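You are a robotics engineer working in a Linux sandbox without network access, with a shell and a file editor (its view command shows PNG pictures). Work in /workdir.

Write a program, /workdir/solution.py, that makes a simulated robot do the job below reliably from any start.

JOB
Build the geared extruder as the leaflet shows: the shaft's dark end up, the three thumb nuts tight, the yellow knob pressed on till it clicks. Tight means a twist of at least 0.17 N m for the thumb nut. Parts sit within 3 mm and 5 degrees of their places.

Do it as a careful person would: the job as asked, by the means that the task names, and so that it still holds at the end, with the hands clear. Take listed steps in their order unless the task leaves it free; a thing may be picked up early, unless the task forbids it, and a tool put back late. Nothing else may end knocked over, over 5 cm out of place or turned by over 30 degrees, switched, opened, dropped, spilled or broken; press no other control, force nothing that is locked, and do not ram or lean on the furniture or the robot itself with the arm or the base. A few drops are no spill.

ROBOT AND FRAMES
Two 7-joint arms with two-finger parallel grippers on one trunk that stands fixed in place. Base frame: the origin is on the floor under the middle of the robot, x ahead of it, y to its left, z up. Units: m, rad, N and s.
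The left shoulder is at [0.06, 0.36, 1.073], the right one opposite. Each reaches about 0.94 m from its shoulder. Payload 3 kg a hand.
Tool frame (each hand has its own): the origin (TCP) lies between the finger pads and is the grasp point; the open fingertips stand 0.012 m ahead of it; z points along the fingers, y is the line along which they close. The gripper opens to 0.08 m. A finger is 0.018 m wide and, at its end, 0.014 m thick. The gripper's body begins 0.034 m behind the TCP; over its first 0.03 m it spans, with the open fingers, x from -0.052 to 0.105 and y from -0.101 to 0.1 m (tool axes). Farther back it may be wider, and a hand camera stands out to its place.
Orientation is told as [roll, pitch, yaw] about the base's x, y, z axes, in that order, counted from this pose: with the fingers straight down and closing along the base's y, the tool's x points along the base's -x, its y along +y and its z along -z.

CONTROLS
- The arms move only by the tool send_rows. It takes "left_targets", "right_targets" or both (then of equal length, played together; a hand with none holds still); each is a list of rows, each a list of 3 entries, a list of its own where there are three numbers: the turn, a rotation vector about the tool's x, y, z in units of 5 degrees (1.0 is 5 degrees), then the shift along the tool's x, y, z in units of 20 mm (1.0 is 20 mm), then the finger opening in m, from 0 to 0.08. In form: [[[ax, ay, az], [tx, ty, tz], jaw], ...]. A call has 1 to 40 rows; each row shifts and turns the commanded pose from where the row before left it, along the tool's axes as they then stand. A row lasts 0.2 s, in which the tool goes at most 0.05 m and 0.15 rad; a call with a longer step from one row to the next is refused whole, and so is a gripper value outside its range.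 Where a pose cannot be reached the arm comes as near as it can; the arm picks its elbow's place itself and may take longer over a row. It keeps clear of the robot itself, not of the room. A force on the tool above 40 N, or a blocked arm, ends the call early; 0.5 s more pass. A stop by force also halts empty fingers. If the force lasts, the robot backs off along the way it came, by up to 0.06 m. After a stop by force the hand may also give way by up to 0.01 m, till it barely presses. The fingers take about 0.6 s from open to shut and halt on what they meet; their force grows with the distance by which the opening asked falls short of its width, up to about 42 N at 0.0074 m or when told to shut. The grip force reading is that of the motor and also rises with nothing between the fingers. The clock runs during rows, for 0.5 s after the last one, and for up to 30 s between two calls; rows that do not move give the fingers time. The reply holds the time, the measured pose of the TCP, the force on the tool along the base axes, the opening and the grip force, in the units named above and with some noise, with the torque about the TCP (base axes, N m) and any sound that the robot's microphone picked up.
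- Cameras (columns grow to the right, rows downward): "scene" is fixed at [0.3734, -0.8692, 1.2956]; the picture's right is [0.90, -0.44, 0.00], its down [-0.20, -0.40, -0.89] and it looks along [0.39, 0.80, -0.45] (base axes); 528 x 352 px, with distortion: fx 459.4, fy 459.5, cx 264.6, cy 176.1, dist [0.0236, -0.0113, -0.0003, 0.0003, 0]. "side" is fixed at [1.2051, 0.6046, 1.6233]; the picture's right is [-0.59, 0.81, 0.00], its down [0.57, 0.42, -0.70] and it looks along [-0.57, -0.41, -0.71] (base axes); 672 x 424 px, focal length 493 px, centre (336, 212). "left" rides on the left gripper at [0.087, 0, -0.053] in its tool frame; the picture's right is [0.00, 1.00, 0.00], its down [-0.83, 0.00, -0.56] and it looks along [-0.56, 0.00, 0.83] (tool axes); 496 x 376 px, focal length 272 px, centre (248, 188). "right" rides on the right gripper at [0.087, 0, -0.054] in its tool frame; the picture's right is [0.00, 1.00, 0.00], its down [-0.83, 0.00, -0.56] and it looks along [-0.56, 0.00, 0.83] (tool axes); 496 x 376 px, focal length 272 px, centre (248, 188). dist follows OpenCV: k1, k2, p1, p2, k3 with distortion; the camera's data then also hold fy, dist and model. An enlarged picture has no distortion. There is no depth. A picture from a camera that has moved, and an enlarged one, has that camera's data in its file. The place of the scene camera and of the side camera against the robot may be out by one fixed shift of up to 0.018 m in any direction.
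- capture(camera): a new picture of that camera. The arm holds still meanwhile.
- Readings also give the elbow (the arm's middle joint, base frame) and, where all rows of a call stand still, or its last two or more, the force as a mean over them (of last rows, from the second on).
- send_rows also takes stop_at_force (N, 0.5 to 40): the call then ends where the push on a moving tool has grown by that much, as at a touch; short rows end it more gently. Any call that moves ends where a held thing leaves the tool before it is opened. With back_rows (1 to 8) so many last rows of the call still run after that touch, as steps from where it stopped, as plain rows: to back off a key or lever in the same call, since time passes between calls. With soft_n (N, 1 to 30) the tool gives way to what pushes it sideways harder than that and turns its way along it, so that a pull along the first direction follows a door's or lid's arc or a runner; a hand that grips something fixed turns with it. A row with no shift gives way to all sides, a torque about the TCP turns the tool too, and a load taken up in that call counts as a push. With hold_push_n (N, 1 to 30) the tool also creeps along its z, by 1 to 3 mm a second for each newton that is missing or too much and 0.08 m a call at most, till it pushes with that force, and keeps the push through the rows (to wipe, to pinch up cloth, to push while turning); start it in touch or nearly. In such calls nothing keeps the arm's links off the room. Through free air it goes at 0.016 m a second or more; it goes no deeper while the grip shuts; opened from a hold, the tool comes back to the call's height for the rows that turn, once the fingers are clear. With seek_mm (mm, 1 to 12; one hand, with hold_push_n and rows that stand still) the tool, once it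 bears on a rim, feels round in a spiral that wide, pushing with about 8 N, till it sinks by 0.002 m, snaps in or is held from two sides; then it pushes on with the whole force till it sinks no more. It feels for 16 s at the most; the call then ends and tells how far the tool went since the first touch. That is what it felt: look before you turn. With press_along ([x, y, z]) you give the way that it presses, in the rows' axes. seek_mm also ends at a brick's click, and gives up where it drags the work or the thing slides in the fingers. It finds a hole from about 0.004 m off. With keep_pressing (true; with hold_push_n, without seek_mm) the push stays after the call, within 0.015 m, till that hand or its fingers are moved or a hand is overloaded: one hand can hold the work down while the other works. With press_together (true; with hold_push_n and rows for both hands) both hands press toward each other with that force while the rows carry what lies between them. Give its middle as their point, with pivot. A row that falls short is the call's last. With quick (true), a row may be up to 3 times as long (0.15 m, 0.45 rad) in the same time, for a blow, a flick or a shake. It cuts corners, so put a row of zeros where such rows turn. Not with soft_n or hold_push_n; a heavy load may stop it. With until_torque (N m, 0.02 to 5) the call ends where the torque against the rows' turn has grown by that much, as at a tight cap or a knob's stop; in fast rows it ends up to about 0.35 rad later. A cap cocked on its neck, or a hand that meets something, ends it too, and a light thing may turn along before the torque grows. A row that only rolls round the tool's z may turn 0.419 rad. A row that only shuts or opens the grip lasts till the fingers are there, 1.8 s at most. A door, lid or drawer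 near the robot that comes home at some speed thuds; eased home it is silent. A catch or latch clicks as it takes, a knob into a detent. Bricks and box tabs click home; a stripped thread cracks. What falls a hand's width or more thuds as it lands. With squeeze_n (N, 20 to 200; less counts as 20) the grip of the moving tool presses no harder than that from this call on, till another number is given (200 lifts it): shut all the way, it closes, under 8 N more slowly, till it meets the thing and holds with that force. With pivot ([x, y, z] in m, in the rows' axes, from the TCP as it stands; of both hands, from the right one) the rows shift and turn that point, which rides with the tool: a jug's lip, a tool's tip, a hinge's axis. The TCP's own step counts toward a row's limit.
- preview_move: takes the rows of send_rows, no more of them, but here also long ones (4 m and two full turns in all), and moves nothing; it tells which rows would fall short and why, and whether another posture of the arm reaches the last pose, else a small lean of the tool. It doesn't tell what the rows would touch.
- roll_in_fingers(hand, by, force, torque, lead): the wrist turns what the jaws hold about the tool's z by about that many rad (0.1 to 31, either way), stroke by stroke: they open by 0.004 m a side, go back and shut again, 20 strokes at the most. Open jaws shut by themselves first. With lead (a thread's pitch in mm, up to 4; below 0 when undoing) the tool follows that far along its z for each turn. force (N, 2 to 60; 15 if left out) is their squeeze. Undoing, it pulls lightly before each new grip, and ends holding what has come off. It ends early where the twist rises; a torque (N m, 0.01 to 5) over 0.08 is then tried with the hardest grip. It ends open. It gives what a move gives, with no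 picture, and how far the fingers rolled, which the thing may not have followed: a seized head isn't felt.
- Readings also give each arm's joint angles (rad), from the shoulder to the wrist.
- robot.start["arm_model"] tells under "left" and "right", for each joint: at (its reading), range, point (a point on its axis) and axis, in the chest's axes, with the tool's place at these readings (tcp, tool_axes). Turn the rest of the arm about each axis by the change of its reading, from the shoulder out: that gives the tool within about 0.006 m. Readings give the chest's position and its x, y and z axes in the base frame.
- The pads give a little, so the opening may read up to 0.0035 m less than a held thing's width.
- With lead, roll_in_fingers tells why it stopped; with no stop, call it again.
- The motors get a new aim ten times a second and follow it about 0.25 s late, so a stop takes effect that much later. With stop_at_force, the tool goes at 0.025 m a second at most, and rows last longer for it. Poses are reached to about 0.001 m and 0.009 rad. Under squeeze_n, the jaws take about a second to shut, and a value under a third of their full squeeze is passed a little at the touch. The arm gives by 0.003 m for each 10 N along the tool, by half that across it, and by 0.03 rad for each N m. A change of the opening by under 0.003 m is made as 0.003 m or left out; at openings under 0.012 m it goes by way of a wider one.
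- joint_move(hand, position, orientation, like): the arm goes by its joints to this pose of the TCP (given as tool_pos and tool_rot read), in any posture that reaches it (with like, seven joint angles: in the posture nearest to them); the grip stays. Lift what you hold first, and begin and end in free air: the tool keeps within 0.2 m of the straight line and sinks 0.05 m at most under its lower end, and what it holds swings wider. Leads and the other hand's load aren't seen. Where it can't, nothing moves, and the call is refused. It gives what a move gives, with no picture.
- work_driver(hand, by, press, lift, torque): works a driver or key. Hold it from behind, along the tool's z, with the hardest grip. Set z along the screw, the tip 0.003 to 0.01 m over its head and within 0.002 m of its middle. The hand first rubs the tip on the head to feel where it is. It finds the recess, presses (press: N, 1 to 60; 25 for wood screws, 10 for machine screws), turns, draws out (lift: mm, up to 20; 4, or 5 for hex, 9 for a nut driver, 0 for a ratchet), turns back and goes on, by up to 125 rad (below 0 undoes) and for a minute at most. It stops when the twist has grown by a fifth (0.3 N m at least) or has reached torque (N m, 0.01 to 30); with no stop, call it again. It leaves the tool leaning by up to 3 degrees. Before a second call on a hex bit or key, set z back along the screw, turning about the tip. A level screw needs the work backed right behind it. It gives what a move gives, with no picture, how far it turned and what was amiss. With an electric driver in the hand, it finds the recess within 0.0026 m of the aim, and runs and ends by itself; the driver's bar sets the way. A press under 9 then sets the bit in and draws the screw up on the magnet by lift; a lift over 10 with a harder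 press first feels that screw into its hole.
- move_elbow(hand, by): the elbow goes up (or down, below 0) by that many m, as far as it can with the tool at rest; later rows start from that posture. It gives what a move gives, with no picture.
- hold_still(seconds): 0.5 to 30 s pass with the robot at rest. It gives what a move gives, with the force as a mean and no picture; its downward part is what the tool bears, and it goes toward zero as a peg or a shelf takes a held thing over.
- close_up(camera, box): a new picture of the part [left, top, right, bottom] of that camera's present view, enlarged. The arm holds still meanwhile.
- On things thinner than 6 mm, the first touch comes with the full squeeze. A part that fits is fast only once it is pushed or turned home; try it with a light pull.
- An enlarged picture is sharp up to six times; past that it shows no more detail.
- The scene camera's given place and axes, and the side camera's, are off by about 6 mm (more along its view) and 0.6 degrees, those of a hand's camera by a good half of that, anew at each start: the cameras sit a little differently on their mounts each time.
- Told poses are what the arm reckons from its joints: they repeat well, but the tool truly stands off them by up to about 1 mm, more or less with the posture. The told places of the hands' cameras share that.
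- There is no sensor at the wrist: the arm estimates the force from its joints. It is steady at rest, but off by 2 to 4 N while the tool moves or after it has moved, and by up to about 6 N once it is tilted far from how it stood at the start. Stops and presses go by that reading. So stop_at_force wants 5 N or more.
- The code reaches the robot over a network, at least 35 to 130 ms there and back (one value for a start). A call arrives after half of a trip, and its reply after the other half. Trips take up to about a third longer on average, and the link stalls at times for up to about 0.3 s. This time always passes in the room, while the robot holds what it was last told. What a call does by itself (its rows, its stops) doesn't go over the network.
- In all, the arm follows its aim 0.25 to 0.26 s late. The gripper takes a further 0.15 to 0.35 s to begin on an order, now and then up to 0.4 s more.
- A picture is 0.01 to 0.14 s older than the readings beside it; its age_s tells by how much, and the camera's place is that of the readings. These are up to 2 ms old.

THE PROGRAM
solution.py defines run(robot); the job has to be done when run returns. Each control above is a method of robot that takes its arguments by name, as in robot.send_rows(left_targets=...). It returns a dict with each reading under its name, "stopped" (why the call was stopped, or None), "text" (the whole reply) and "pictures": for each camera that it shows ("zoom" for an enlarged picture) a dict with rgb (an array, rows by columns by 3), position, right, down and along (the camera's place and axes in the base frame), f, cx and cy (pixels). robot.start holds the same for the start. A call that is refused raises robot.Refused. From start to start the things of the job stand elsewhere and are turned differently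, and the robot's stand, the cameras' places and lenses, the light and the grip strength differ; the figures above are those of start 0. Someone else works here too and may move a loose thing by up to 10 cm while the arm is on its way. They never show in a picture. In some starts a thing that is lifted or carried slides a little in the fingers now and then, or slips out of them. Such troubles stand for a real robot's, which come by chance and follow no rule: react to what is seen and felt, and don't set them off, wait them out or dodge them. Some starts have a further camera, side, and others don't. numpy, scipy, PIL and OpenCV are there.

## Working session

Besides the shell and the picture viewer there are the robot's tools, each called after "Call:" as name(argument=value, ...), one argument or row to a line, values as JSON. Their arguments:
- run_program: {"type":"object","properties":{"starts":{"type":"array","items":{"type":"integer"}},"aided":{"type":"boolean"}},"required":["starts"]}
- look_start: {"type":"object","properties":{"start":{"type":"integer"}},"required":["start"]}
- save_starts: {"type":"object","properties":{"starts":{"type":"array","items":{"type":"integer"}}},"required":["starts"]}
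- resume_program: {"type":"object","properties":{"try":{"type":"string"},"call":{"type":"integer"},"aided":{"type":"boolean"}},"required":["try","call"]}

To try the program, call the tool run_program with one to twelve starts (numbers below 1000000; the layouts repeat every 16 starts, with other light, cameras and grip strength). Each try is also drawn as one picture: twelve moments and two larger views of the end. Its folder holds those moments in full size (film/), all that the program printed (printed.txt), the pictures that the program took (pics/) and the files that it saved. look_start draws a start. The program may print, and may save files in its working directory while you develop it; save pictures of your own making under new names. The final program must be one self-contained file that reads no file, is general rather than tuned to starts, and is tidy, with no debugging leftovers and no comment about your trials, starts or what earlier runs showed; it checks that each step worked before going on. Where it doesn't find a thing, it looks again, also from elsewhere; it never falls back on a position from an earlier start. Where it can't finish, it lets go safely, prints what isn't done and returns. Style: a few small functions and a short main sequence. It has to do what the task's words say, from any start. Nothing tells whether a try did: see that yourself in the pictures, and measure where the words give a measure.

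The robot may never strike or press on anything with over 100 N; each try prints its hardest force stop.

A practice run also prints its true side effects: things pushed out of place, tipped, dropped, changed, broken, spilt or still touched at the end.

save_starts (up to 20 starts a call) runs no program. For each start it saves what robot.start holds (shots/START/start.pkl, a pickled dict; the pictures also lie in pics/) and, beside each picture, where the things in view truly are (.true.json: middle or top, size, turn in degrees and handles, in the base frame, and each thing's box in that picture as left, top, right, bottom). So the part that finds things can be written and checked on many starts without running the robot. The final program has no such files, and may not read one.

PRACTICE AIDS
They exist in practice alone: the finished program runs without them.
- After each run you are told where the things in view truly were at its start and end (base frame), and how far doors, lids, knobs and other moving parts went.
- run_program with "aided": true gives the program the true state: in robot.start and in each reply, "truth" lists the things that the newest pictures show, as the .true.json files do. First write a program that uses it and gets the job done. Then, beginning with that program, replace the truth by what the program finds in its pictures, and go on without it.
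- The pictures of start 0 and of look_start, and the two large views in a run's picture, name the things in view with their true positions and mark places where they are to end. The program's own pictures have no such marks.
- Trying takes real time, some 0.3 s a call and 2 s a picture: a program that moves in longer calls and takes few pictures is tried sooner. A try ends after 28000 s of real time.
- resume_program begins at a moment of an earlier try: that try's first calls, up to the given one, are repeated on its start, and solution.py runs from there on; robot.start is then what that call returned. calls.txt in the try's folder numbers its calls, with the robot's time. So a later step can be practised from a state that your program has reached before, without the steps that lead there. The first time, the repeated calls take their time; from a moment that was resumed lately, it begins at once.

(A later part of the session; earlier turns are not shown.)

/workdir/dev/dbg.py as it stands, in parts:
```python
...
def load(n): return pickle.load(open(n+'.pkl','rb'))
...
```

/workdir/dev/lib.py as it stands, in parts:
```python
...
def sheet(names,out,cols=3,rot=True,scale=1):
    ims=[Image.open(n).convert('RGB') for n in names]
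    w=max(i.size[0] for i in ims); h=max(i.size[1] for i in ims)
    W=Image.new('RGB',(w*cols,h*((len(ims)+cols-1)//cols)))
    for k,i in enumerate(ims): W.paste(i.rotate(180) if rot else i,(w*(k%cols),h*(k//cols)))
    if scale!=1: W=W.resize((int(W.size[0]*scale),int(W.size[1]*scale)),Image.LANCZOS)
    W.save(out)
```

Call:
run_program(
  starts=[128,129,131,133,134,136,137,139,140,141,142,143],
)

```text
start 128: the program ran to its end; ended at 1846 s after 1007 calls; force stops 3, the hardest at 41 N; side effects: none; picture: runs/044_start128/film.png
truly, at the start (base frame, m): sealed bearing middle [0.745, 0.125, 0.758], turned -90.0 degrees; sealed bearing middle [0.745, 0.185, 0.758], turned -90.0 degrees; sealed bearing middle [0.745, 0.245, 0.758], turned -90.0 degrees; drive shaft middle [0.745, 0.305, 0.78], turned -90.0 degrees; large gear middle [0.815, 0.242, 0.76], turned -76.0 degrees; pinion middle [0.707, 0.194, 0.758], turned 47.0 degrees; brass drive roller middle [0.804, 0.343, 0.754], turned 28.0 degrees; nylon sleeve middle [0.855, 0.295, 0.759], turned -90.0 degrees; idler bridge middle [0.811, 0.099, 0.767], turned 77.0 degrees; long spacer middle [0.728, -0.172, 0.767], turned -161.0 degrees; bearing cover middle [0.835, -0.224, 0.763], turned -90.0 degrees; thumb nut middle [0.679, -0.359, 0.747], turned -39.0 degrees; thumb nut middle [0.815, -0.346, 0.756], turned 158.0 degrees; thumb nut middle [0.934, -0.41, 0.747], turned -14.0 degrees; feed knob middle [0.681, -0.118, 0.751], turned 52.0 degrees
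truly, at the end (base frame, m): sealed bearing middle [0.785, -0.02, 0.795], turned -111.0 degrees; sealed bearing middle [0.784, -0.04, 0.82], turned -54.0 degrees; sealed bearing middle [0.785, -0.02, 0.841], turned -32.0 degrees; drive shaft middle [0.785, -0.02, 0.823], turned 177.0 degrees; large gear middle [0.785, -0.02, 0.807], turned 177.0 degrees; pinion middle [0.785, 0.015, 0.808], turned 136.0 degrees; brass drive roller middle [0.785, -0.02, 0.82], turned 107.0 degrees; nylon sleeve middle [0.785, -0.02, 0.83], turned -150.0 degrees; idler bridge middle [0.784, -0.037, 0.816], turned -91.0 degrees; long spacer middle [0.786, 0.042, 0.816], turned 157.0 degrees; bearing cover middle [0.785, -0.001, 0.839], turned -91.0 degrees; thumb nut middle [0.756, -0.044, 0.851], turned 95.0 degrees; thumb nut middle [0.812, -0.045, 0.851], turned 90.0 degrees; thumb nut middle [0.786, 0.042, 0.851], turned 61.0 degrees; feed knob middle [0.785, -0.02, 0.855], turned -136.0 degrees
The thumb nut: the base is not where it was.
The thumb nut: it is not where it was.
The thumb nut: stopped in row 1 (left hand): the held thing left the tool; the commanded pose is now the measured one.
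The knob: it is not where it was.
The extruder is built.

start 129: the program ran to its end; ended at 1517 s after 804 calls; force stops 2, the hardest at 44 N; side effects: none; picture: runs/044_start129/film.png
truly, at the start (base frame, m): sealed bearing middle [0.745, 0.025, 0.758], turned -90.0 degrees; sealed bearing middle [0.745, 0.085, 0.758], turned -90.0 degrees; sealed bearing middle [0.745, 0.145, 0.758], turned -90.0 degrees; drive shaft middle [0.745, 0.205, 0.78], turned -90.0 degrees; large gear middle [0.845, 0.13, 0.76], turned -141.0 degrees; pinion middle [0.715, -0.016, 0.758], turned -158.0 degrees; brass drive roller middle [0.658, 0.186, 0.746], turned 81.0 degrees; nylon sleeve middle [0.855, 0.195, 0.759], turned -90.0 degrees; idler bridge middle [0.668, -0.242, 0.752], turned 0.0 degrees; long spacer middle [0.704, -0.071, 0.767], turned 148.0 degrees; bearing cover middle [0.835, -0.324, 0.763], turned -90.0 degrees; thumb nut middle [0.747, -0.5, 0.747], turned -145.0 degrees; thumb nut middle [0.918, -0.392, 0.756], turned -128.0 degrees; thumb nut middle [0.656, -0.392, 0.747], turned -95.0 degrees; feed knob middle [0.693, -0.142, 0.757], turned -79.0 degrees; extruder base middle [0.795, -0.096, 0.8], turned -90.0 degrees
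truly, at the end (base frame, m): sealed bearing middle [0.795, -0.114, 0.795], turned -9.0 degrees; sealed bearing middle [0.794, -0.134, 0.82], turned 113.0 degrees; sealed bearing middle [0.794, -0.114, 0.841], turned -175.0 degrees; drive shaft middle [0.795, -0.114, 0.823], turned -59.0 degrees; large gear middle [0.795, -0.114, 0.807], turned 146.0 degrees; pinion middle [0.795, -0.079, 0.808], turned 170.0 degrees; brass drive roller middle [0.794, -0.114, 0.82], turned 35.0 degrees; nylon sleeve middle [0.794, -0.114, 0.83], turned -171.0 degrees; idler bridge middle [0.794, -0.131, 0.816], turned -90.0 degrees; long spacer middle [0.796, -0.052, 0.816], turned -145.0 degrees; bearing cover middle [0.794, -0.096, 0.839], turned -91.0 degrees; thumb nut middle [0.795, -0.052, 0.851], turned 117.0 degrees; thumb nut middle [0.822, -0.138, 0.851], turned -121.0 degrees; thumb nut middle [0.766, -0.138, 0.851], turned -60.0 degrees; feed knob middle [0.795, -0.114, 0.855], turned -90.0 degrees
The extruder is built.

start 131: the program ran to its end; ended at 1629 s after 860 calls; force stops 3, the hardest at 43 N; side effects: none; picture: runs/044_start131/film.png
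truly, at the start (base frame, m): sealed bearing middle [0.745, 0.225, 0.758], turned -90.0 degrees; sealed bearing middle [0.745, 0.285, 0.758], turned -90.0 degrees; sealed bearing middle [0.745, 0.345, 0.758], turned -90.0 degrees; drive shaft middle [0.745, 0.405, 0.78], turned -90.0 degrees; large gear middle [0.841, 0.268, 0.757], turned -105.0 degrees; pinion middle [0.81, 0.207, 0.758], turned -94.0 degrees; brass drive roller middle [0.693, 0.402, 0.754], turned 39.0 degrees; nylon sleeve middle [0.855, 0.395, 0.759], turned -90.0 degrees; idler bridge middle [0.687, -0.023, 0.756], turned -53.0 degrees; long spacer middle [0.704, 0.08, 0.767], turned -12.0 degrees; bearing cover middle [0.835, -0.124, 0.763], turned -90.0 degrees; thumb nut middle [0.676, -0.302, 0.747], turned 175.0 degrees; thumb nut middle [0.743, -0.292, 0.747], turned 70.0 degrees; thumb nut middle [0.862, -0.247, 0.756], turned -176.0 degrees; feed knob middle [0.709, -0.121, 0.757], turned -71.0 degrees
truly, at the end (base frame, m): sealed bearing middle [0.794, 0.081, 0.795], turned 171.0 degrees; sealed bearing middle [0.794, 0.061, 0.821], turned -16.0 degrees; sealed bearing middle [0.794, 0.081, 0.841], turned -157.0 degrees; drive shaft middle [0.794, 0.081, 0.823], turned -164.0 degrees; large gear middle [0.794, 0.081, 0.807], turned -103.0 degrees; pinion middle [0.795, 0.116, 0.808], turned -88.0 degrees; brass drive roller middle [0.794, 0.08, 0.82], turned -63.0 degrees; nylon sleeve middle [0.794, 0.08, 0.83], turned -68.0 degrees; idler bridge middle [0.794, 0.064, 0.816], turned -91.0 degrees; long spacer middle [0.795, 0.142, 0.816], turned -98.0 degrees; bearing cover middle [0.794, 0.099, 0.839], turned -91.0 degrees; thumb nut middle [0.795, 0.143, 0.851], turned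 -91.0 degrees; thumb nut middle [0.766, 0.057, 0.851], turned -152.0 degrees; thumb nut middle [0.822, 0.056, 0.851], turned 144.0 degrees; feed knob middle [0.794, 0.081, 0.855], turned -1.0 degrees
The extruder is built.

start 133: the program ran to its end; ended at 2480 s after 1309 calls; force stops 2, the hardest at 42 N; side effects: extruder nut0 on the floor; picture: runs/044_start133/film.png
truly, at the start (base frame, m): sealed bearing middle [0.745, 0.125, 0.758], turned -90.0 degrees; sealed bearing middle [0.745, 0.185, 0.758], turned -90.0 degrees; sealed bearing middle [0.745, 0.245, 0.758], turned -90.0 degrees; drive shaft middle [0.745, 0.305, 0.78], turned -90.0 degrees; large gear middle [0.82, 0.21, 0.763], turned -90.0 degrees; pinion middle [0.661, -0.081, 0.749], turned -96.0 degrees; brass drive roller middle [0.631, 0.354, 0.746], turned 149.0 degrees; nylon sleeve middle [0.855, 0.295, 0.759], turned -90.0 degrees; idler bridge middle [0.694, 0.009, 0.756], turned -84.0 degrees; long spacer middle [0.792, -0.123, 0.767], turned -28.0 degrees; bearing cover middle [0.835, -0.224, 0.763], turned -90.0 degrees; thumb nut middle [0.895, -0.365, 0.749], turned 153.0 degrees; thumb nut middle [0.706, -0.276, 0.756], turned -5.0 degrees; thumb nut middle [0.773, -0.399, 0.747], turned 153.0 degrees; feed knob middle [0.75, -0.223, 0.757], turned -177.0 degrees
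truly, at the end (base frame, m): sealed bearing middle [0.778, -0.026, 0.796], turned -38.0 degrees; sealed bearing middle [0.778, -0.046, 0.82], turned 102.0 degrees; sealed bearing middle [0.778, -0.027, 0.841], turned 31.0 degrees; drive shaft middle [0.778, -0.027, 0.823], turned -176.0 degrees; large gear middle [0.778, -0.027, 0.807], turned -128.0 degrees; pinion middle [0.779, 0.009, 0.808], turned 93.0 degrees; brass drive roller middle [0.778, -0.027, 0.821], turned -83.0 degrees; nylon sleeve middle [0.778, -0.027, 0.83], turned -148.0 degrees; idler bridge middle [0.777, -0.043, 0.816], turned -91.0 degrees; long spacer middle [0.779, 0.035, 0.816], turned -27.0 degrees; bearing cover middle [0.778, -0.008, 0.839], turned -91.0 degrees; thumb nut middle [0.853, -0.794, 0.007], turned -105.0 degrees; thumb nut middle [0.806, -0.051, 0.851], turned -122.0 degrees; thumb nut middle [0.75, -0.05, 0.851], turned -118.0 degrees; feed knob middle [0.729, -0.235, 0.757], turned -177.0 degrees
The pinion: stopped in row 10 (left hand): the held thing left the tool; the commanded pose is now the measured one.
The thumb nut: it is not where it was.
The thumb nut: stopped in row 24 (right hand): the held thing left the tool; the commanded pose is now the measured one.
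The thumb nut: stopped in row 4 (left hand): the held thing left the tool; the commanded pose is now the measured one.
The thumb nut: stopped in row 4 (left hand): the held thing left the tool; the commanded pose is now the measured one.
The thumb nut: stopped in row 3 (left hand): the held thing left the tool; the commanded pose is now the measured one.
Stopped: the thumb nut is not in sight. Not done: thumb nut, knob.

start 134: the program ran to its end; ended at 1871 s after 968 calls; force stops 5, the hardest at 44 N; side effects: none; picture: runs/044_start134/film.png
truly, at the start (base frame, m): sealed bearing middle [0.745, 0.125, 0.758], turned -90.0 degrees; sealed bearing middle [0.745, 0.185, 0.758], turned -90.0 degrees; sealed bearing middle [0.745, 0.245, 0.758], turned -90.0 degrees; drive shaft middle [0.745, 0.305, 0.78], turned -90.0 degrees; large gear middle [0.85, 0.241, 0.757], turned -172.0 degrees; pinion middle [0.698, 0.111, 0.758], turned 34.0 degrees; brass drive roller middle [0.756, 0.278, 0.754], turned -79.0 degrees; nylon sleeve middle [0.855, 0.295, 0.759], turned -90.0 degrees; idler bridge middle [0.669, 0.023, 0.754], turned 19.0 degrees; long spacer middle [0.662, -0.197, 0.746], turned 97.0 degrees; bearing cover middle [0.835, -0.224, 0.763], turned -90.0 degrees; thumb nut middle [0.682, -0.293, 0.751], turned 64.0 degrees; thumb nut middle [0.765, -0.297, 0.756], turned 87.0 degrees; thumb nut middle [0.743, -0.362, 0.751], turned 55.0 degrees; feed knob middle [0.697, -0.176, 0.757], turned -156.0 degrees
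truly, at the end (base frame, m): sealed bearing middle [0.794, -0.016, 0.795], turned -94.0 degrees; sealed bearing middle [0.795, -0.035, 0.821], turned 128.0 degrees; sealed bearing middle [0.794, -0.016, 0.841], turned -170.0 degrees; drive shaft middle [0.794, -0.016, 0.823], turned -82.0 degrees; large gear middle [0.794, -0.016, 0.807], turned -171.0 degrees; pinion middle [0.794, 0.019, 0.808], turned 39.0 degrees; brass drive roller middle [0.794, -0.016, 0.82], turned 18.0 degrees; nylon sleeve middle [0.794, -0.016, 0.83], turned -125.0 degrees; idler bridge middle [0.794, -0.032, 0.816], turned -90.0 degrees; long spacer middle [0.795, 0.046, 0.816], turned 172.0 degrees; bearing cover middle [0.794, 0.003, 0.839], turned -90.0 degrees; thumb nut middle [0.766, -0.04, 0.851], turned -62.0 degrees; thumb nut middle [0.822, -0.04, 0.851], turned 29.0 degrees; thumb nut middle [0.794, 0.046, 0.851], turned -180.0 degrees; feed knob middle [0.794, -0.016, 0.855], turned 48.0 degrees
The brass roller: stopped in row 19 (left hand): the held thing left the tool; the commanded pose is now the measured one.
The extruder is built.

start 136: the program ran to its end; ended at 1550 s after 836 calls; force stops 3, the hardest at 44 N; side effects: none; picture: runs/044_start136/film.png
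truly, at the start (base frame, m): sealed bearing middle [0.745, 0.025, 0.758], turned -90.0 degrees; sealed bearing middle [0.745, 0.085, 0.758], turned -90.0 degrees; sealed bearing middle [0.745, 0.145, 0.758], turned -90.0 degrees; drive shaft middle [0.745, 0.205, 0.78], turned -90.0 degrees; large gear middle [0.82, 0.11, 0.763], turned -90.0 degrees; pinion middle [0.765, -0.013, 0.758], turned -134.0 degrees; brass drive roller middle [0.661, 0.215, 0.745], turned 50.0 degrees; nylon sleeve middle [0.855, 0.195, 0.759], turned -90.0 degrees; idler bridge middle [0.785, -0.22, 0.767], turned -90.0 degrees; long spacer middle [0.724, -0.062, 0.767], turned -96.0 degrees; bearing cover middle [0.835, -0.324, 0.763], turned -90.0 degrees; thumb nut middle [0.781, -0.49, 0.747], turned 74.0 degrees; thumb nut middle [0.693, -0.382, 0.756], turned -107.0 degrees; thumb nut middle [0.653, -0.434, 0.747], turned -63.0 degrees; feed knob middle [0.699, -0.335, 0.757], turned -25.0 degrees; extruder base middle [0.795, -0.096, 0.8], turned -90.0 degrees
truly, at the end (base frame, m): sealed bearing middle [0.795, -0.115, 0.795], turned -99.0 degrees; sealed bearing middle [0.795, -0.134, 0.821], turned -166.0 degrees; sealed bearing middle [0.795, -0.115, 0.841], turned -77.0 degrees; drive shaft middle [0.795, -0.114, 0.823], turned -62.0 degrees; large gear middle [0.795, -0.114, 0.807], turned -71.0 degrees; pinion middle [0.795, -0.08, 0.808], turned -52.0 degrees; brass drive roller middle [0.795, -0.114, 0.82], turned 38.0 degrees; nylon sleeve middle [0.795, -0.114, 0.83], turned -70.0 degrees; idler bridge middle [0.795, -0.131, 0.816], turned -90.0 degrees; long spacer middle [0.796, -0.052, 0.816], turned -46.0 degrees; bearing cover middle [0.795, -0.096,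 0.839], turned -91.0 degrees; thumb nut middle [0.767, -0.139, 0.851], turned 25.0 degrees; thumb nut middle [0.823, -0.139, 0.851], turned 145.0 degrees; thumb nut middle [0.796, -0.053, 0.851], turned -158.0 degrees; feed knob middle [0.795, -0.114, 0.855], turned 134.0 degrees
The thumb nut: it is not in the fingers.
The extruder is built.

start 137: the program ran to its end; ended at 1567 s after 845 calls; force stops 3, the hardest at 43 N; side effects: none; picture: runs/044_start137/film.png
truly, at the start (base frame, m): sealed bearing middle [0.745, 0.125, 0.758], turned -90.0 degrees; sealed bearing middle [0.745, 0.185, 0.758], turned -90.0 degrees; sealed bearing middle [0.745, 0.245, 0.758], turned -90.0 degrees; drive shaft middle [0.745, 0.305, 0.78], turned -90.0 degrees; large gear middle [0.82, 0.21, 0.763], turned -90.0 degrees; pinion middle [0.717, 0.064, 0.758], turned 44.0 degrees; brass drive roller middle [0.759, 0.332, 0.754], turned 18.0 degrees; nylon sleeve middle [0.855, 0.295, 0.759], turned -90.0 degrees; idler bridge middle [0.745, -0.134, 0.767], turned -104.0 degrees; long spacer middle [0.745, -0.19, 0.767], turned -90.0 degrees; bearing cover middle [0.835, -0.224, 0.763], turned -90.0 degrees; thumb nut middle [0.881, -0.387, 0.747], turned -109.0 degrees; thumb nut middle [0.753, -0.364, 0.749], turned -179.0 degrees; thumb nut middle [0.935, -0.301, 0.747], turned -86.0 degrees; feed knob middle [0.733, -0.25, 0.757], turned -135.0 degrees; extruder base middle [0.795, 0.004, 0.8], turned -90.0 degrees
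truly, at the end (base frame, m): sealed bearing middle [0.794, -0.014, 0.795], turned -53.0 degrees; sealed bearing middle [0.793, -0.033, 0.82], turned 159.0 degrees; sealed bearing middle [0.793, -0.014, 0.841], turned -65.0 degrees; drive shaft middle [0.793, -0.014, 0.823], turned 27.0 degrees; large gear middle [0.793, -0.014, 0.807], turned -8.0 degrees; pinion middle [0.794, 0.021, 0.808], turned 40.0 degrees; brass drive roller middle [0.793, -0.014, 0.82], turned -80.0 degrees; nylon sleeve middle [0.793, -0.014, 0.83], turned -62.0 degrees; idler bridge middle [0.793, -0.031, 0.816], turned -91.0 degrees; long spacer middle [0.795, 0.047, 0.816], turned -164.0 degrees; bearing cover middle [0.793, 0.004, 0.839], turned -91.0 degrees; thumb nut middle [0.794, 0.048, 0.851], turned -125.0 degrees; thumb nut middle [0.765, -0.038, 0.851], turned 118.0 degrees; thumb nut middle [0.821, -0.039, 0.851], turned -5.0 degrees; feed knob middle [0.793, -0.014, 0.855], turned 89.0 degrees
The extruder is built.

start 139: the program ran to its end; ended at 1843 s after 981 calls; force stops 3, the hardest at 42 N; side effects: none; picture: runs/044_start139/film.png
truly, at the start (base frame, m): sealed bearing middle [0.745, 0.075, 0.758], turned -90.0 degrees; sealed bearing middle [0.745, 0.135, 0.758], turned -90.0 degrees; sealed bearing middle [0.745, 0.195, 0.758], turned -90.0 degrees; drive shaft middle [0.745, 0.255, 0.78], turned -90.0 degrees; large gear middle [0.846, 0.088, 0.757], turned -67.0 degrees; pinion middle [0.66, -0.092, 0.749], turned -52.0 degrees; brass drive roller middle [0.792, 0.205, 0.754], turned -109.0 degrees; nylon sleeve middle [0.855, 0.245, 0.759], turned -90.0 degrees; idler bridge middle [0.676, -0.017, 0.756], turned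 86.0 degrees; long spacer middle [0.696, -0.307, 0.767], turned 68.0 degrees; bearing cover middle [0.835, -0.274, 0.763], turned -90.0 degrees; thumb nut middle [0.793, -0.443, 0.747], turned -132.0 degrees; thumb nut middle [0.695, -0.361, 0.756], turned -63.0 degrees; thumb nut middle [0.746, -0.367, 0.756], turned 81.0 degrees; feed knob middle [0.741, -0.289, 0.757], turned 64.0 degrees; extruder base middle [0.795, -0.046, 0.8], turned -90.0 degrees
truly, at the end (base frame, m): sealed bearing middle [0.795, -0.069, 0.795], turned -10.0 degrees; sealed bearing middle [0.794, -0.088, 0.821], turned -44.0 degrees; sealed bearing middle [0.795, -0.069, 0.841], turned 4.0 degrees; drive shaft middle [0.795, -0.069, 0.823], turned 18.0 degrees; large gear middle [0.795, -0.069, 0.807], turned 64.0 degrees; pinion middle [0.796, -0.034, 0.808], turned -60.0 degrees; brass drive roller middle [0.795, -0.069, 0.82], turned -71.0 degrees; nylon sleeve middle [0.795, -0.069, 0.83], turned -90.0 degrees; idler bridge middle [0.795, -0.086, 0.816], turned -91.0 degrees; long spacer middle [0.796, -0.007, 0.816], turned 30.0 degrees; bearing cover middle [0.795, -0.051, 0.839], turned -91.0 degrees; thumb nut middle [0.796, -0.007, 0.851], turned -56.0 degrees; thumb nut middle [0.767, -0.092, 0.851], turned -177.0 degrees; thumb nut middle [0.823, -0.093, 0.851], turned 2.0 degrees; feed knob middle [0.795, -0.069, 0.855], turned -91.0 degrees
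The large gear: stopped in row 6 (left hand): the held thing left the tool; the commanded pose is now the measured one.
The large gear: it is not in the fingers.
The extruder is built.

start 140: the program ran to its end; ended at 2109 s after 980 calls; force stops 3, the hardest at 42 N; side effects: none; picture: runs/044_start140/film.png
truly, at the start (base frame, m): sealed bearing middle [0.745, 0.125, 0.758], turned -90.0 degrees; sealed bearing middle [0.745, 0.185, 0.758], turned -90.0 degrees; sealed bearing middle [0.745, 0.245, 0.758], turned -90.0 degrees; drive shaft middle [0.745, 0.305, 0.78], turned -90.0 degrees; large gear middle [0.696, 0.004, 0.757], turned -76.0 degrees; pinion middle [0.663, 0.157, 0.749], turned 86.0 degrees; brass drive roller middle [0.8, 0.331, 0.754], turned -120.0 degrees; nylon sleeve middle [0.855, 0.295, 0.759], turned -90.0 degrees; idler bridge middle [0.74, -0.244, 0.767], turned 93.0 degrees; long spacer middle [0.825, -0.127, 0.767], turned -108.0 degrees; bearing cover middle [0.835, -0.224, 0.763], turned -90.0 degrees; thumb nut middle [0.845, -0.393, 0.747], turned 61.0 degrees; thumb nut middle [0.668, -0.293, 0.747], turned -149.0 degrees; thumb nut middle [0.91, -0.28, 0.756], turned 51.0 degrees; feed knob middle [0.712, -0.149, 0.757], turned 75.0 degrees
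truly, at the end (base frame, m): sealed bearing middle [0.797, -0.015, 0.795], turned -74.0 degrees; sealed bearing middle [0.796, -0.035, 0.821], turned -9.0 degrees; sealed bearing middle [0.797, -0.016, 0.841], turned -157.0 degrees; drive shaft middle [0.797, -0.016, 0.823], turned 42.0 degrees; large gear middle [0.797, -0.015, 0.807], turned -81.0 degrees; pinion middle [0.797, 0.019, 0.808], turned 41.0 degrees; brass drive roller middle [0.797, -0.016, 0.82], turned 142.0 degrees; nylon sleeve middle [0.797, -0.016, 0.83], turned -104.0 degrees; idler bridge middle [0.796, -0.032, 0.816], turned -91.0 degrees; long spacer middle [0.798, 0.046, 0.816], turned -113.0 degrees; bearing cover middle [0.797, 0.003, 0.839], turned -91.0 degrees; thumb nut middle [0.798, 0.046, 0.851], turned 111.0 degrees; thumb nut middle [0.768, -0.039, 0.851], turned 38.0 degrees; thumb nut middle [0.824, -0.04, 0.851], turned 54.0 degrees; feed knob middle [0.797, -0.016, 0.855], turned -47.0 degrees
The extruder is built.

start 141: the program ran to its end; ended at 1673 s after 953 calls; force stops 2, the hardest at 43 N; side effects: none; picture: runs/044_start141/film.png
truly, at the start (base frame, m): sealed bearing middle [0.745, 0.175, 0.758], turned -90.0 degrees; sealed bearing middle [0.745, 0.235, 0.758], turned -90.0 degrees; sealed bearing middle [0.745, 0.295, 0.758], turned -90.0 degrees; drive shaft middle [0.745, 0.355, 0.78], turned -90.0 degrees; large gear middle [0.825, 0.22, 0.757], turned -166.0 degrees; pinion middle [0.658, 0.04, 0.749], turned -114.0 degrees; brass drive roller middle [0.656, 0.308, 0.746], turned -36.0 degrees; nylon sleeve middle [0.855, 0.345, 0.759], turned -90.0 degrees; idler bridge middle [0.698, -0.033, 0.767], turned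 -170.0 degrees; long spacer middle [0.701, -0.149, 0.767], turned -69.0 degrees; bearing cover middle [0.835, -0.174, 0.763], turned -90.0 degrees; thumb nut middle [0.923, -0.318, 0.75], turned 11.0 degrees; thumb nut middle [0.763, -0.258, 0.756], turned -160.0 degrees; thumb nut middle [0.929, -0.255, 0.749], turned -30.0 degrees; feed knob middle [0.704, -0.21, 0.757], turned 12.0 degrees; extruder base middle [0.795, 0.054, 0.8], turned -90.0 degrees
truly, at the end (base frame, m): sealed bearing middle [0.796, 0.035, 0.795], turned -59.0 degrees; sealed bearing middle [0.795, 0.015, 0.82], turned -113.0 degrees; sealed bearing middle [0.796, 0.034, 0.841], turned -62.0 degrees; drive shaft middle [0.796, 0.034, 0.823], turned 178.0 degrees; large gear middle [0.796, 0.034, 0.807], turned -132.0 degrees; pinion middle [0.796, 0.07, 0.808], turned -156.0 degrees; brass drive roller middle [0.796, 0.034, 0.82], turned 144.0 degrees; nylon sleeve middle [0.796, 0.034, 0.83], turned -97.0 degrees; idler bridge middle [0.795, 0.018, 0.816], turned -91.0 degrees; long spacer middle [0.797, 0.096, 0.816], turned -114.0 degrees; bearing cover middle [0.795, 0.053, 0.839], turned -91.0 degrees; thumb nut middle [0.796, 0.097, 0.851], turned 12.0 degrees; thumb nut middle [0.823, 0.01, 0.851], turned 110.0 degrees; thumb nut middle [0.767, 0.011, 0.851], turned -96.0 degrees; feed knob middle [0.796, 0.034, 0.855], turned -90.0 degrees
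The extruder is built.

start 142: the program ran to its end; ended at 1729 s after 949 calls; force stops 3, the hardest at 43 N; side effects: none; picture: runs/044_start142/film.png
truly, at the start (base frame, m): sealed bearing middle [0.745, 0.125, 0.758], turned -90.0 degrees; sealed bearing middle [0.745, 0.185, 0.758], turned -90.0 degrees; sealed bearing middle [0.745, 0.245, 0.758], turned -90.0 degrees; drive shaft middle [0.745, 0.305, 0.78], turned -90.0 degrees; large gear middle [0.807, 0.172, 0.757], turned -172.0 degrees; pinion middle [0.692, 0.01, 0.758], turned -38.0 degrees; brass drive roller middle [0.855, 0.396, 0.746], turned -30.0 degrees; nylon sleeve middle [0.855, 0.295, 0.759], turned -90.0 degrees; idler bridge middle [0.785, -0.12, 0.767], turned -90.0 degrees; long spacer middle [0.762, -0.165, 0.767], turned -30.0 degrees; bearing cover middle [0.835, -0.224, 0.763], turned -90.0 degrees; thumb nut middle [0.707, -0.351, 0.756], turned 162.0 degrees; thumb nut middle [0.656, -0.293, 0.747], turned -118.0 degrees; thumb nut middle [0.927, -0.378, 0.747], turned -26.0 degrees; feed knob middle [0.673, -0.069, 0.751], turned 165.0 degrees; extruder base middle [0.795, 0.004, 0.8], turned -90.0 degrees
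truly, at the end (base frame, m): sealed bearing middle [0.794, -0.02, 0.795], turned -53.0 degrees; sealed bearing middle [0.794, -0.04, 0.82], turned 37.0 degrees; sealed bearing middle [0.794, -0.02, 0.841], turned 15.0 degrees; drive shaft middle [0.794, -0.02, 0.823], turned -72.0 degrees; large gear middle [0.794, -0.02, 0.807], turned 135.0 degrees; pinion middle [0.795, 0.015, 0.808], turned -61.0 degrees; brass drive roller middle [0.794, -0.02, 0.82], turned -62.0 degrees; nylon sleeve middle [0.794, -0.02, 0.83], turned -166.0 degrees; idler bridge middle [0.794, -0.037, 0.816], turned -91.0 degrees; long spacer middle [0.795, 0.041, 0.816], turned -59.0 degrees; bearing cover middle [0.794, -0.002, 0.839], turned -91.0 degrees; thumb nut middle [0.766, -0.044, 0.851], turned 82.0 degrees; thumb nut middle [0.822, -0.045, 0.851], turned 139.0 degrees; thumb nut middle [0.795, 0.042, 0.851], turned -9.0 degrees; feed knob middle [0.794, -0.02, 0.855], turned -1.0 degrees
The extruder is built.

start 143: the program ran to its end; ended at 1464 s after 819 calls; force stops 1, the hardest at 42 N; side effects: none; picture: runs/044_start143/film.png
truly, at the start (base frame, m): sealed bearing middle [0.745, 0.025, 0.758], turned -90.0 degrees; sealed bearing middle [0.745, 0.085, 0.758], turned -90.0 degrees; sealed bearing middle [0.745, 0.145, 0.758], turned -90.0 degrees; drive shaft middle [0.745, 0.205, 0.78], turned -90.0 degrees; large gear middle [0.691, -0.114, 0.757], turned -29.0 degrees; pinion middle [0.694, 0.008, 0.758], turned -115.0 degrees; brass drive roller middle [0.759, 0.313, 0.746], turned 65.0 degrees; nylon sleeve middle [0.855, 0.195, 0.759], turned -90.0 degrees; idler bridge middle [0.698, -0.338, 0.767], turned 10.0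 degrees; long spacer middle [0.67, -0.215, 0.746], turned 94.0 degrees; bearing cover middle [0.835, -0.324, 0.763], turned -90.0 degrees; thumb nut middle [0.795, -0.447, 0.756], turned 178.0 degrees; thumb nut middle [0.703, -0.464, 0.749], turned 85.0 degrees; thumb nut middle [0.656, -0.441, 0.747], turned -114.0 degrees; feed knob middle [0.754, -0.282, 0.758], turned 55.0 degrees; extruder base middle [0.795, -0.096, 0.8], turned -90.0 degrees
truly, at the end (base frame, m): sealed bearing middle [0.795, -0.115, 0.795], turned -77.0 degrees; sealed bearing middle [0.794, -0.134, 0.821], turned -164.0 degrees; sealed bearing middle [0.795, -0.115, 0.841], turned -68.0 degrees; drive shaft middle [0.795, -0.115, 0.823], turned 1.0 degrees; large gear middle [0.795, -0.115, 0.807], turned 34.0 degrees; pinion middle [0.795, -0.08, 0.808], turned -155.0 degrees; brass drive roller middle [0.795, -0.115, 0.82], turned 113.0 degrees; nylon sleeve middle [0.795, -0.115, 0.83], turned -58.0 degrees; idler bridge middle [0.794, -0.132, 0.816], turned -90.0 degrees; long spacer middle [0.796, -0.053, 0.816], turned -98.0 degrees; bearing cover middle [0.795, -0.096, 0.839], turned -91.0 degrees; thumb nut middle [0.823, -0.139, 0.851], turned 123.0 degrees; thumb nut middle [0.796, -0.053, 0.851], turned 6.0 degrees; thumb nut middle [0.767, -0.139, 0.851], turned -119.0 degrees; feed knob middle [0.795, -0.115, 0.855], turned -1.0 degrees
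The extruder is built.
```

View /workdir/runs/044_start133/film.png

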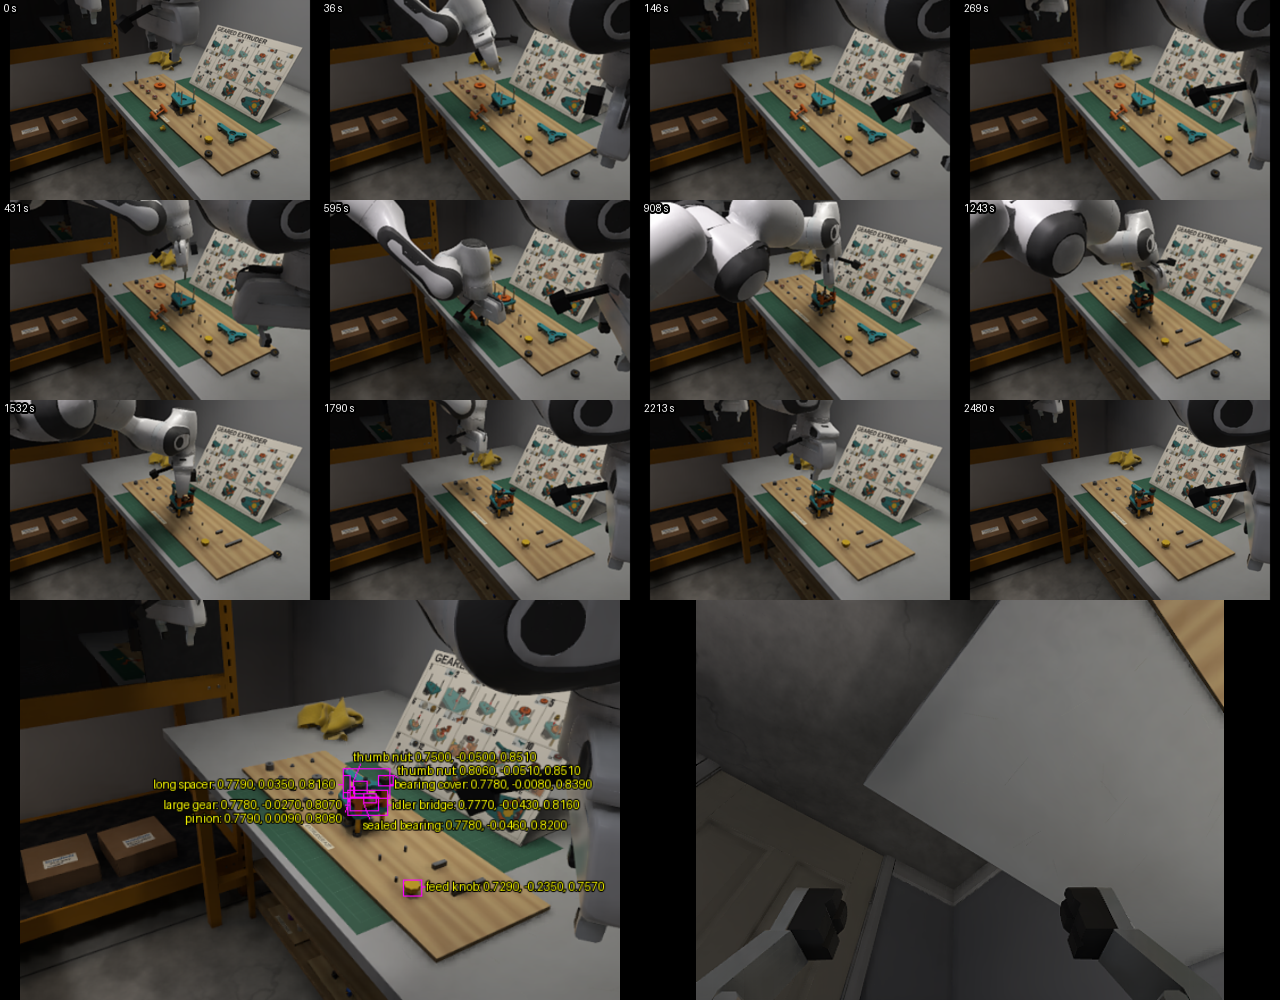

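```bash
cd /workdir; cp solution.py sol_044.py; cp -r dev dev_bak_044; ls runs/044_start133; ls runs/044_start133/pics | wc -l; cat runs/044_start133/pics/998_zoom.json 2>/dev/null | head -c 600; ls runs/044_start133/pics | sort -n | sed -n '500,504p'; head -3 runs/044_start133/calls.txt; awk '{print $4}' runs/044_start133/calls.txt | sort | uniq -c;  grep -n joint_move runs/044_start1{33,28}/calls.txt
```

```text
calls.txt
film
film.png
pics
printed.txt
solution.py
950
874_zoom.png
876_zoom.json
876_zoom.png
878_zoom.json
878_zoom.png
1 2.6 s send_rows
2 4.9 s send_rows
3 5.0 s close_up
    471 close_up
    838 send_rows
runs/044_start128/calls.txt:841:841 1529.9 s joint_move
```

```bash
cd /workdir; cat > dev/sheet.py <<'E'
import sys,glob,json,re,numpy as np,cv2
from PIL import Image
run,a,b=sys.argv[1],int(sys.argv[2]),int(sys.argv[3]); W=int(sys.argv[4]) if len(sys.argv)>4 else 176
T={int(l.split()[0]):l.split()[1] for l in open('/workdir/runs/%s/calls.txt'%run) if l[0].isdigit()}
ims=[]
for n in range(a,b+1):
    p='/workdir/runs/%s/pics/%03d_zoom'%(run,n)
    try: c=json.load(open(p+'.json'))
    except Exception: continue
    im=np.clip(np.array(Image.open(p+'.png').convert('RGB').resize((W,W*3//4)))*1.4,0,255).astype('u1')[::-1,::-1].copy()
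    for t,y in (('%d %.0fs'%(n,float(T[n])),11),('%.0f %.0f %.0f'%tuple(np.array(c['position'])*1e3),W*3//4-4)):
        cv2.putText(im,t,(2,y),0,.38,(0,0,0),3); cv2.putText(im,t,(2,y),0,.38,(255,255,255),1)
    ims.append(im)
cols=1760//W; rows=-(-len(ims)//cols); ims+=[ims[0]*0]*(rows*cols-len(ims))
Image.fromarray(np.vstack([np.hstack(ims[r*cols:(r+1)*cols]) for r in range(rows)])).save('/workdir/pics/sheet.png')
E
awk '$2>1230 && $2<1800 {print $1}' runs/044_start133/calls.txt | sed -n '1p;$p'; python3 dev/sheet.py 044_start133 660 985
```

```text
686
1015
```

View /workdir/pics/sheet.png

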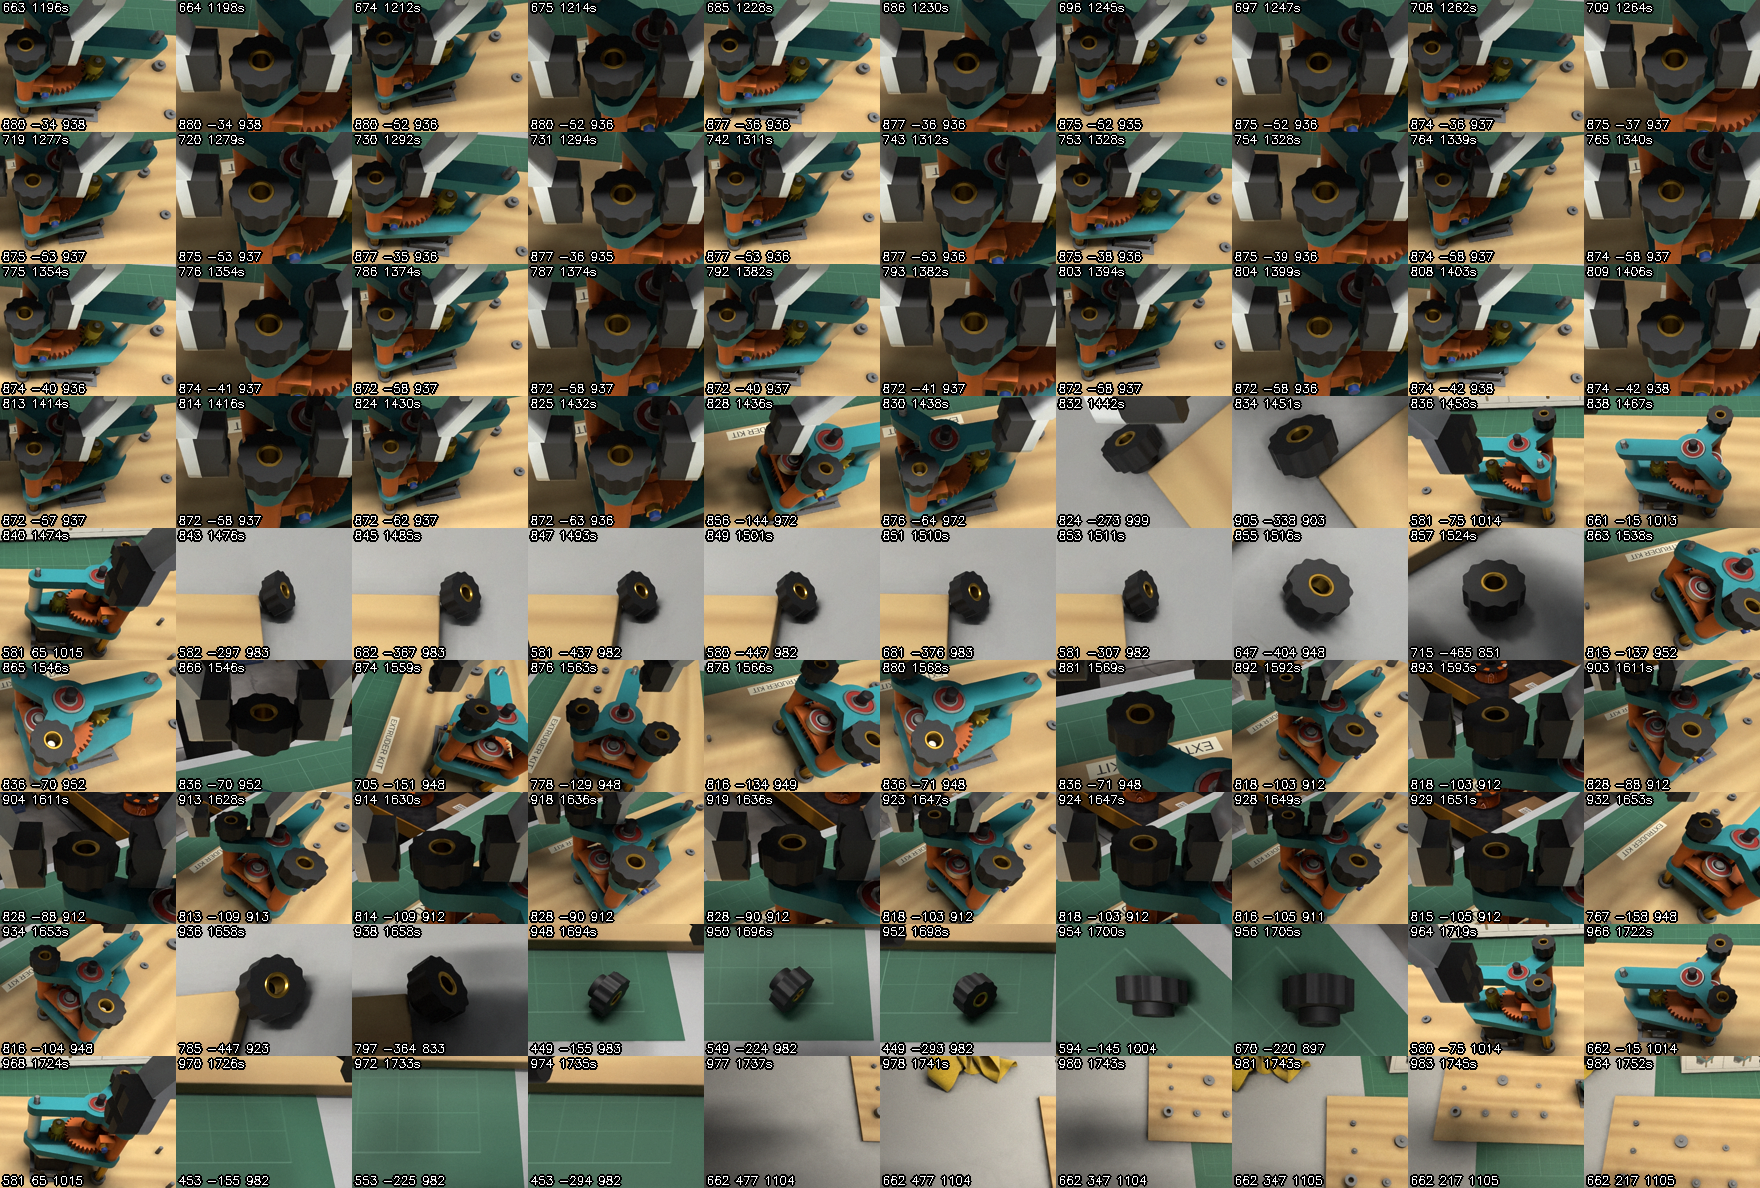

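```bash
cd /workdir; python3 dev/sheet.py 044_start133 1000 1180
```

```text
(no output)
```

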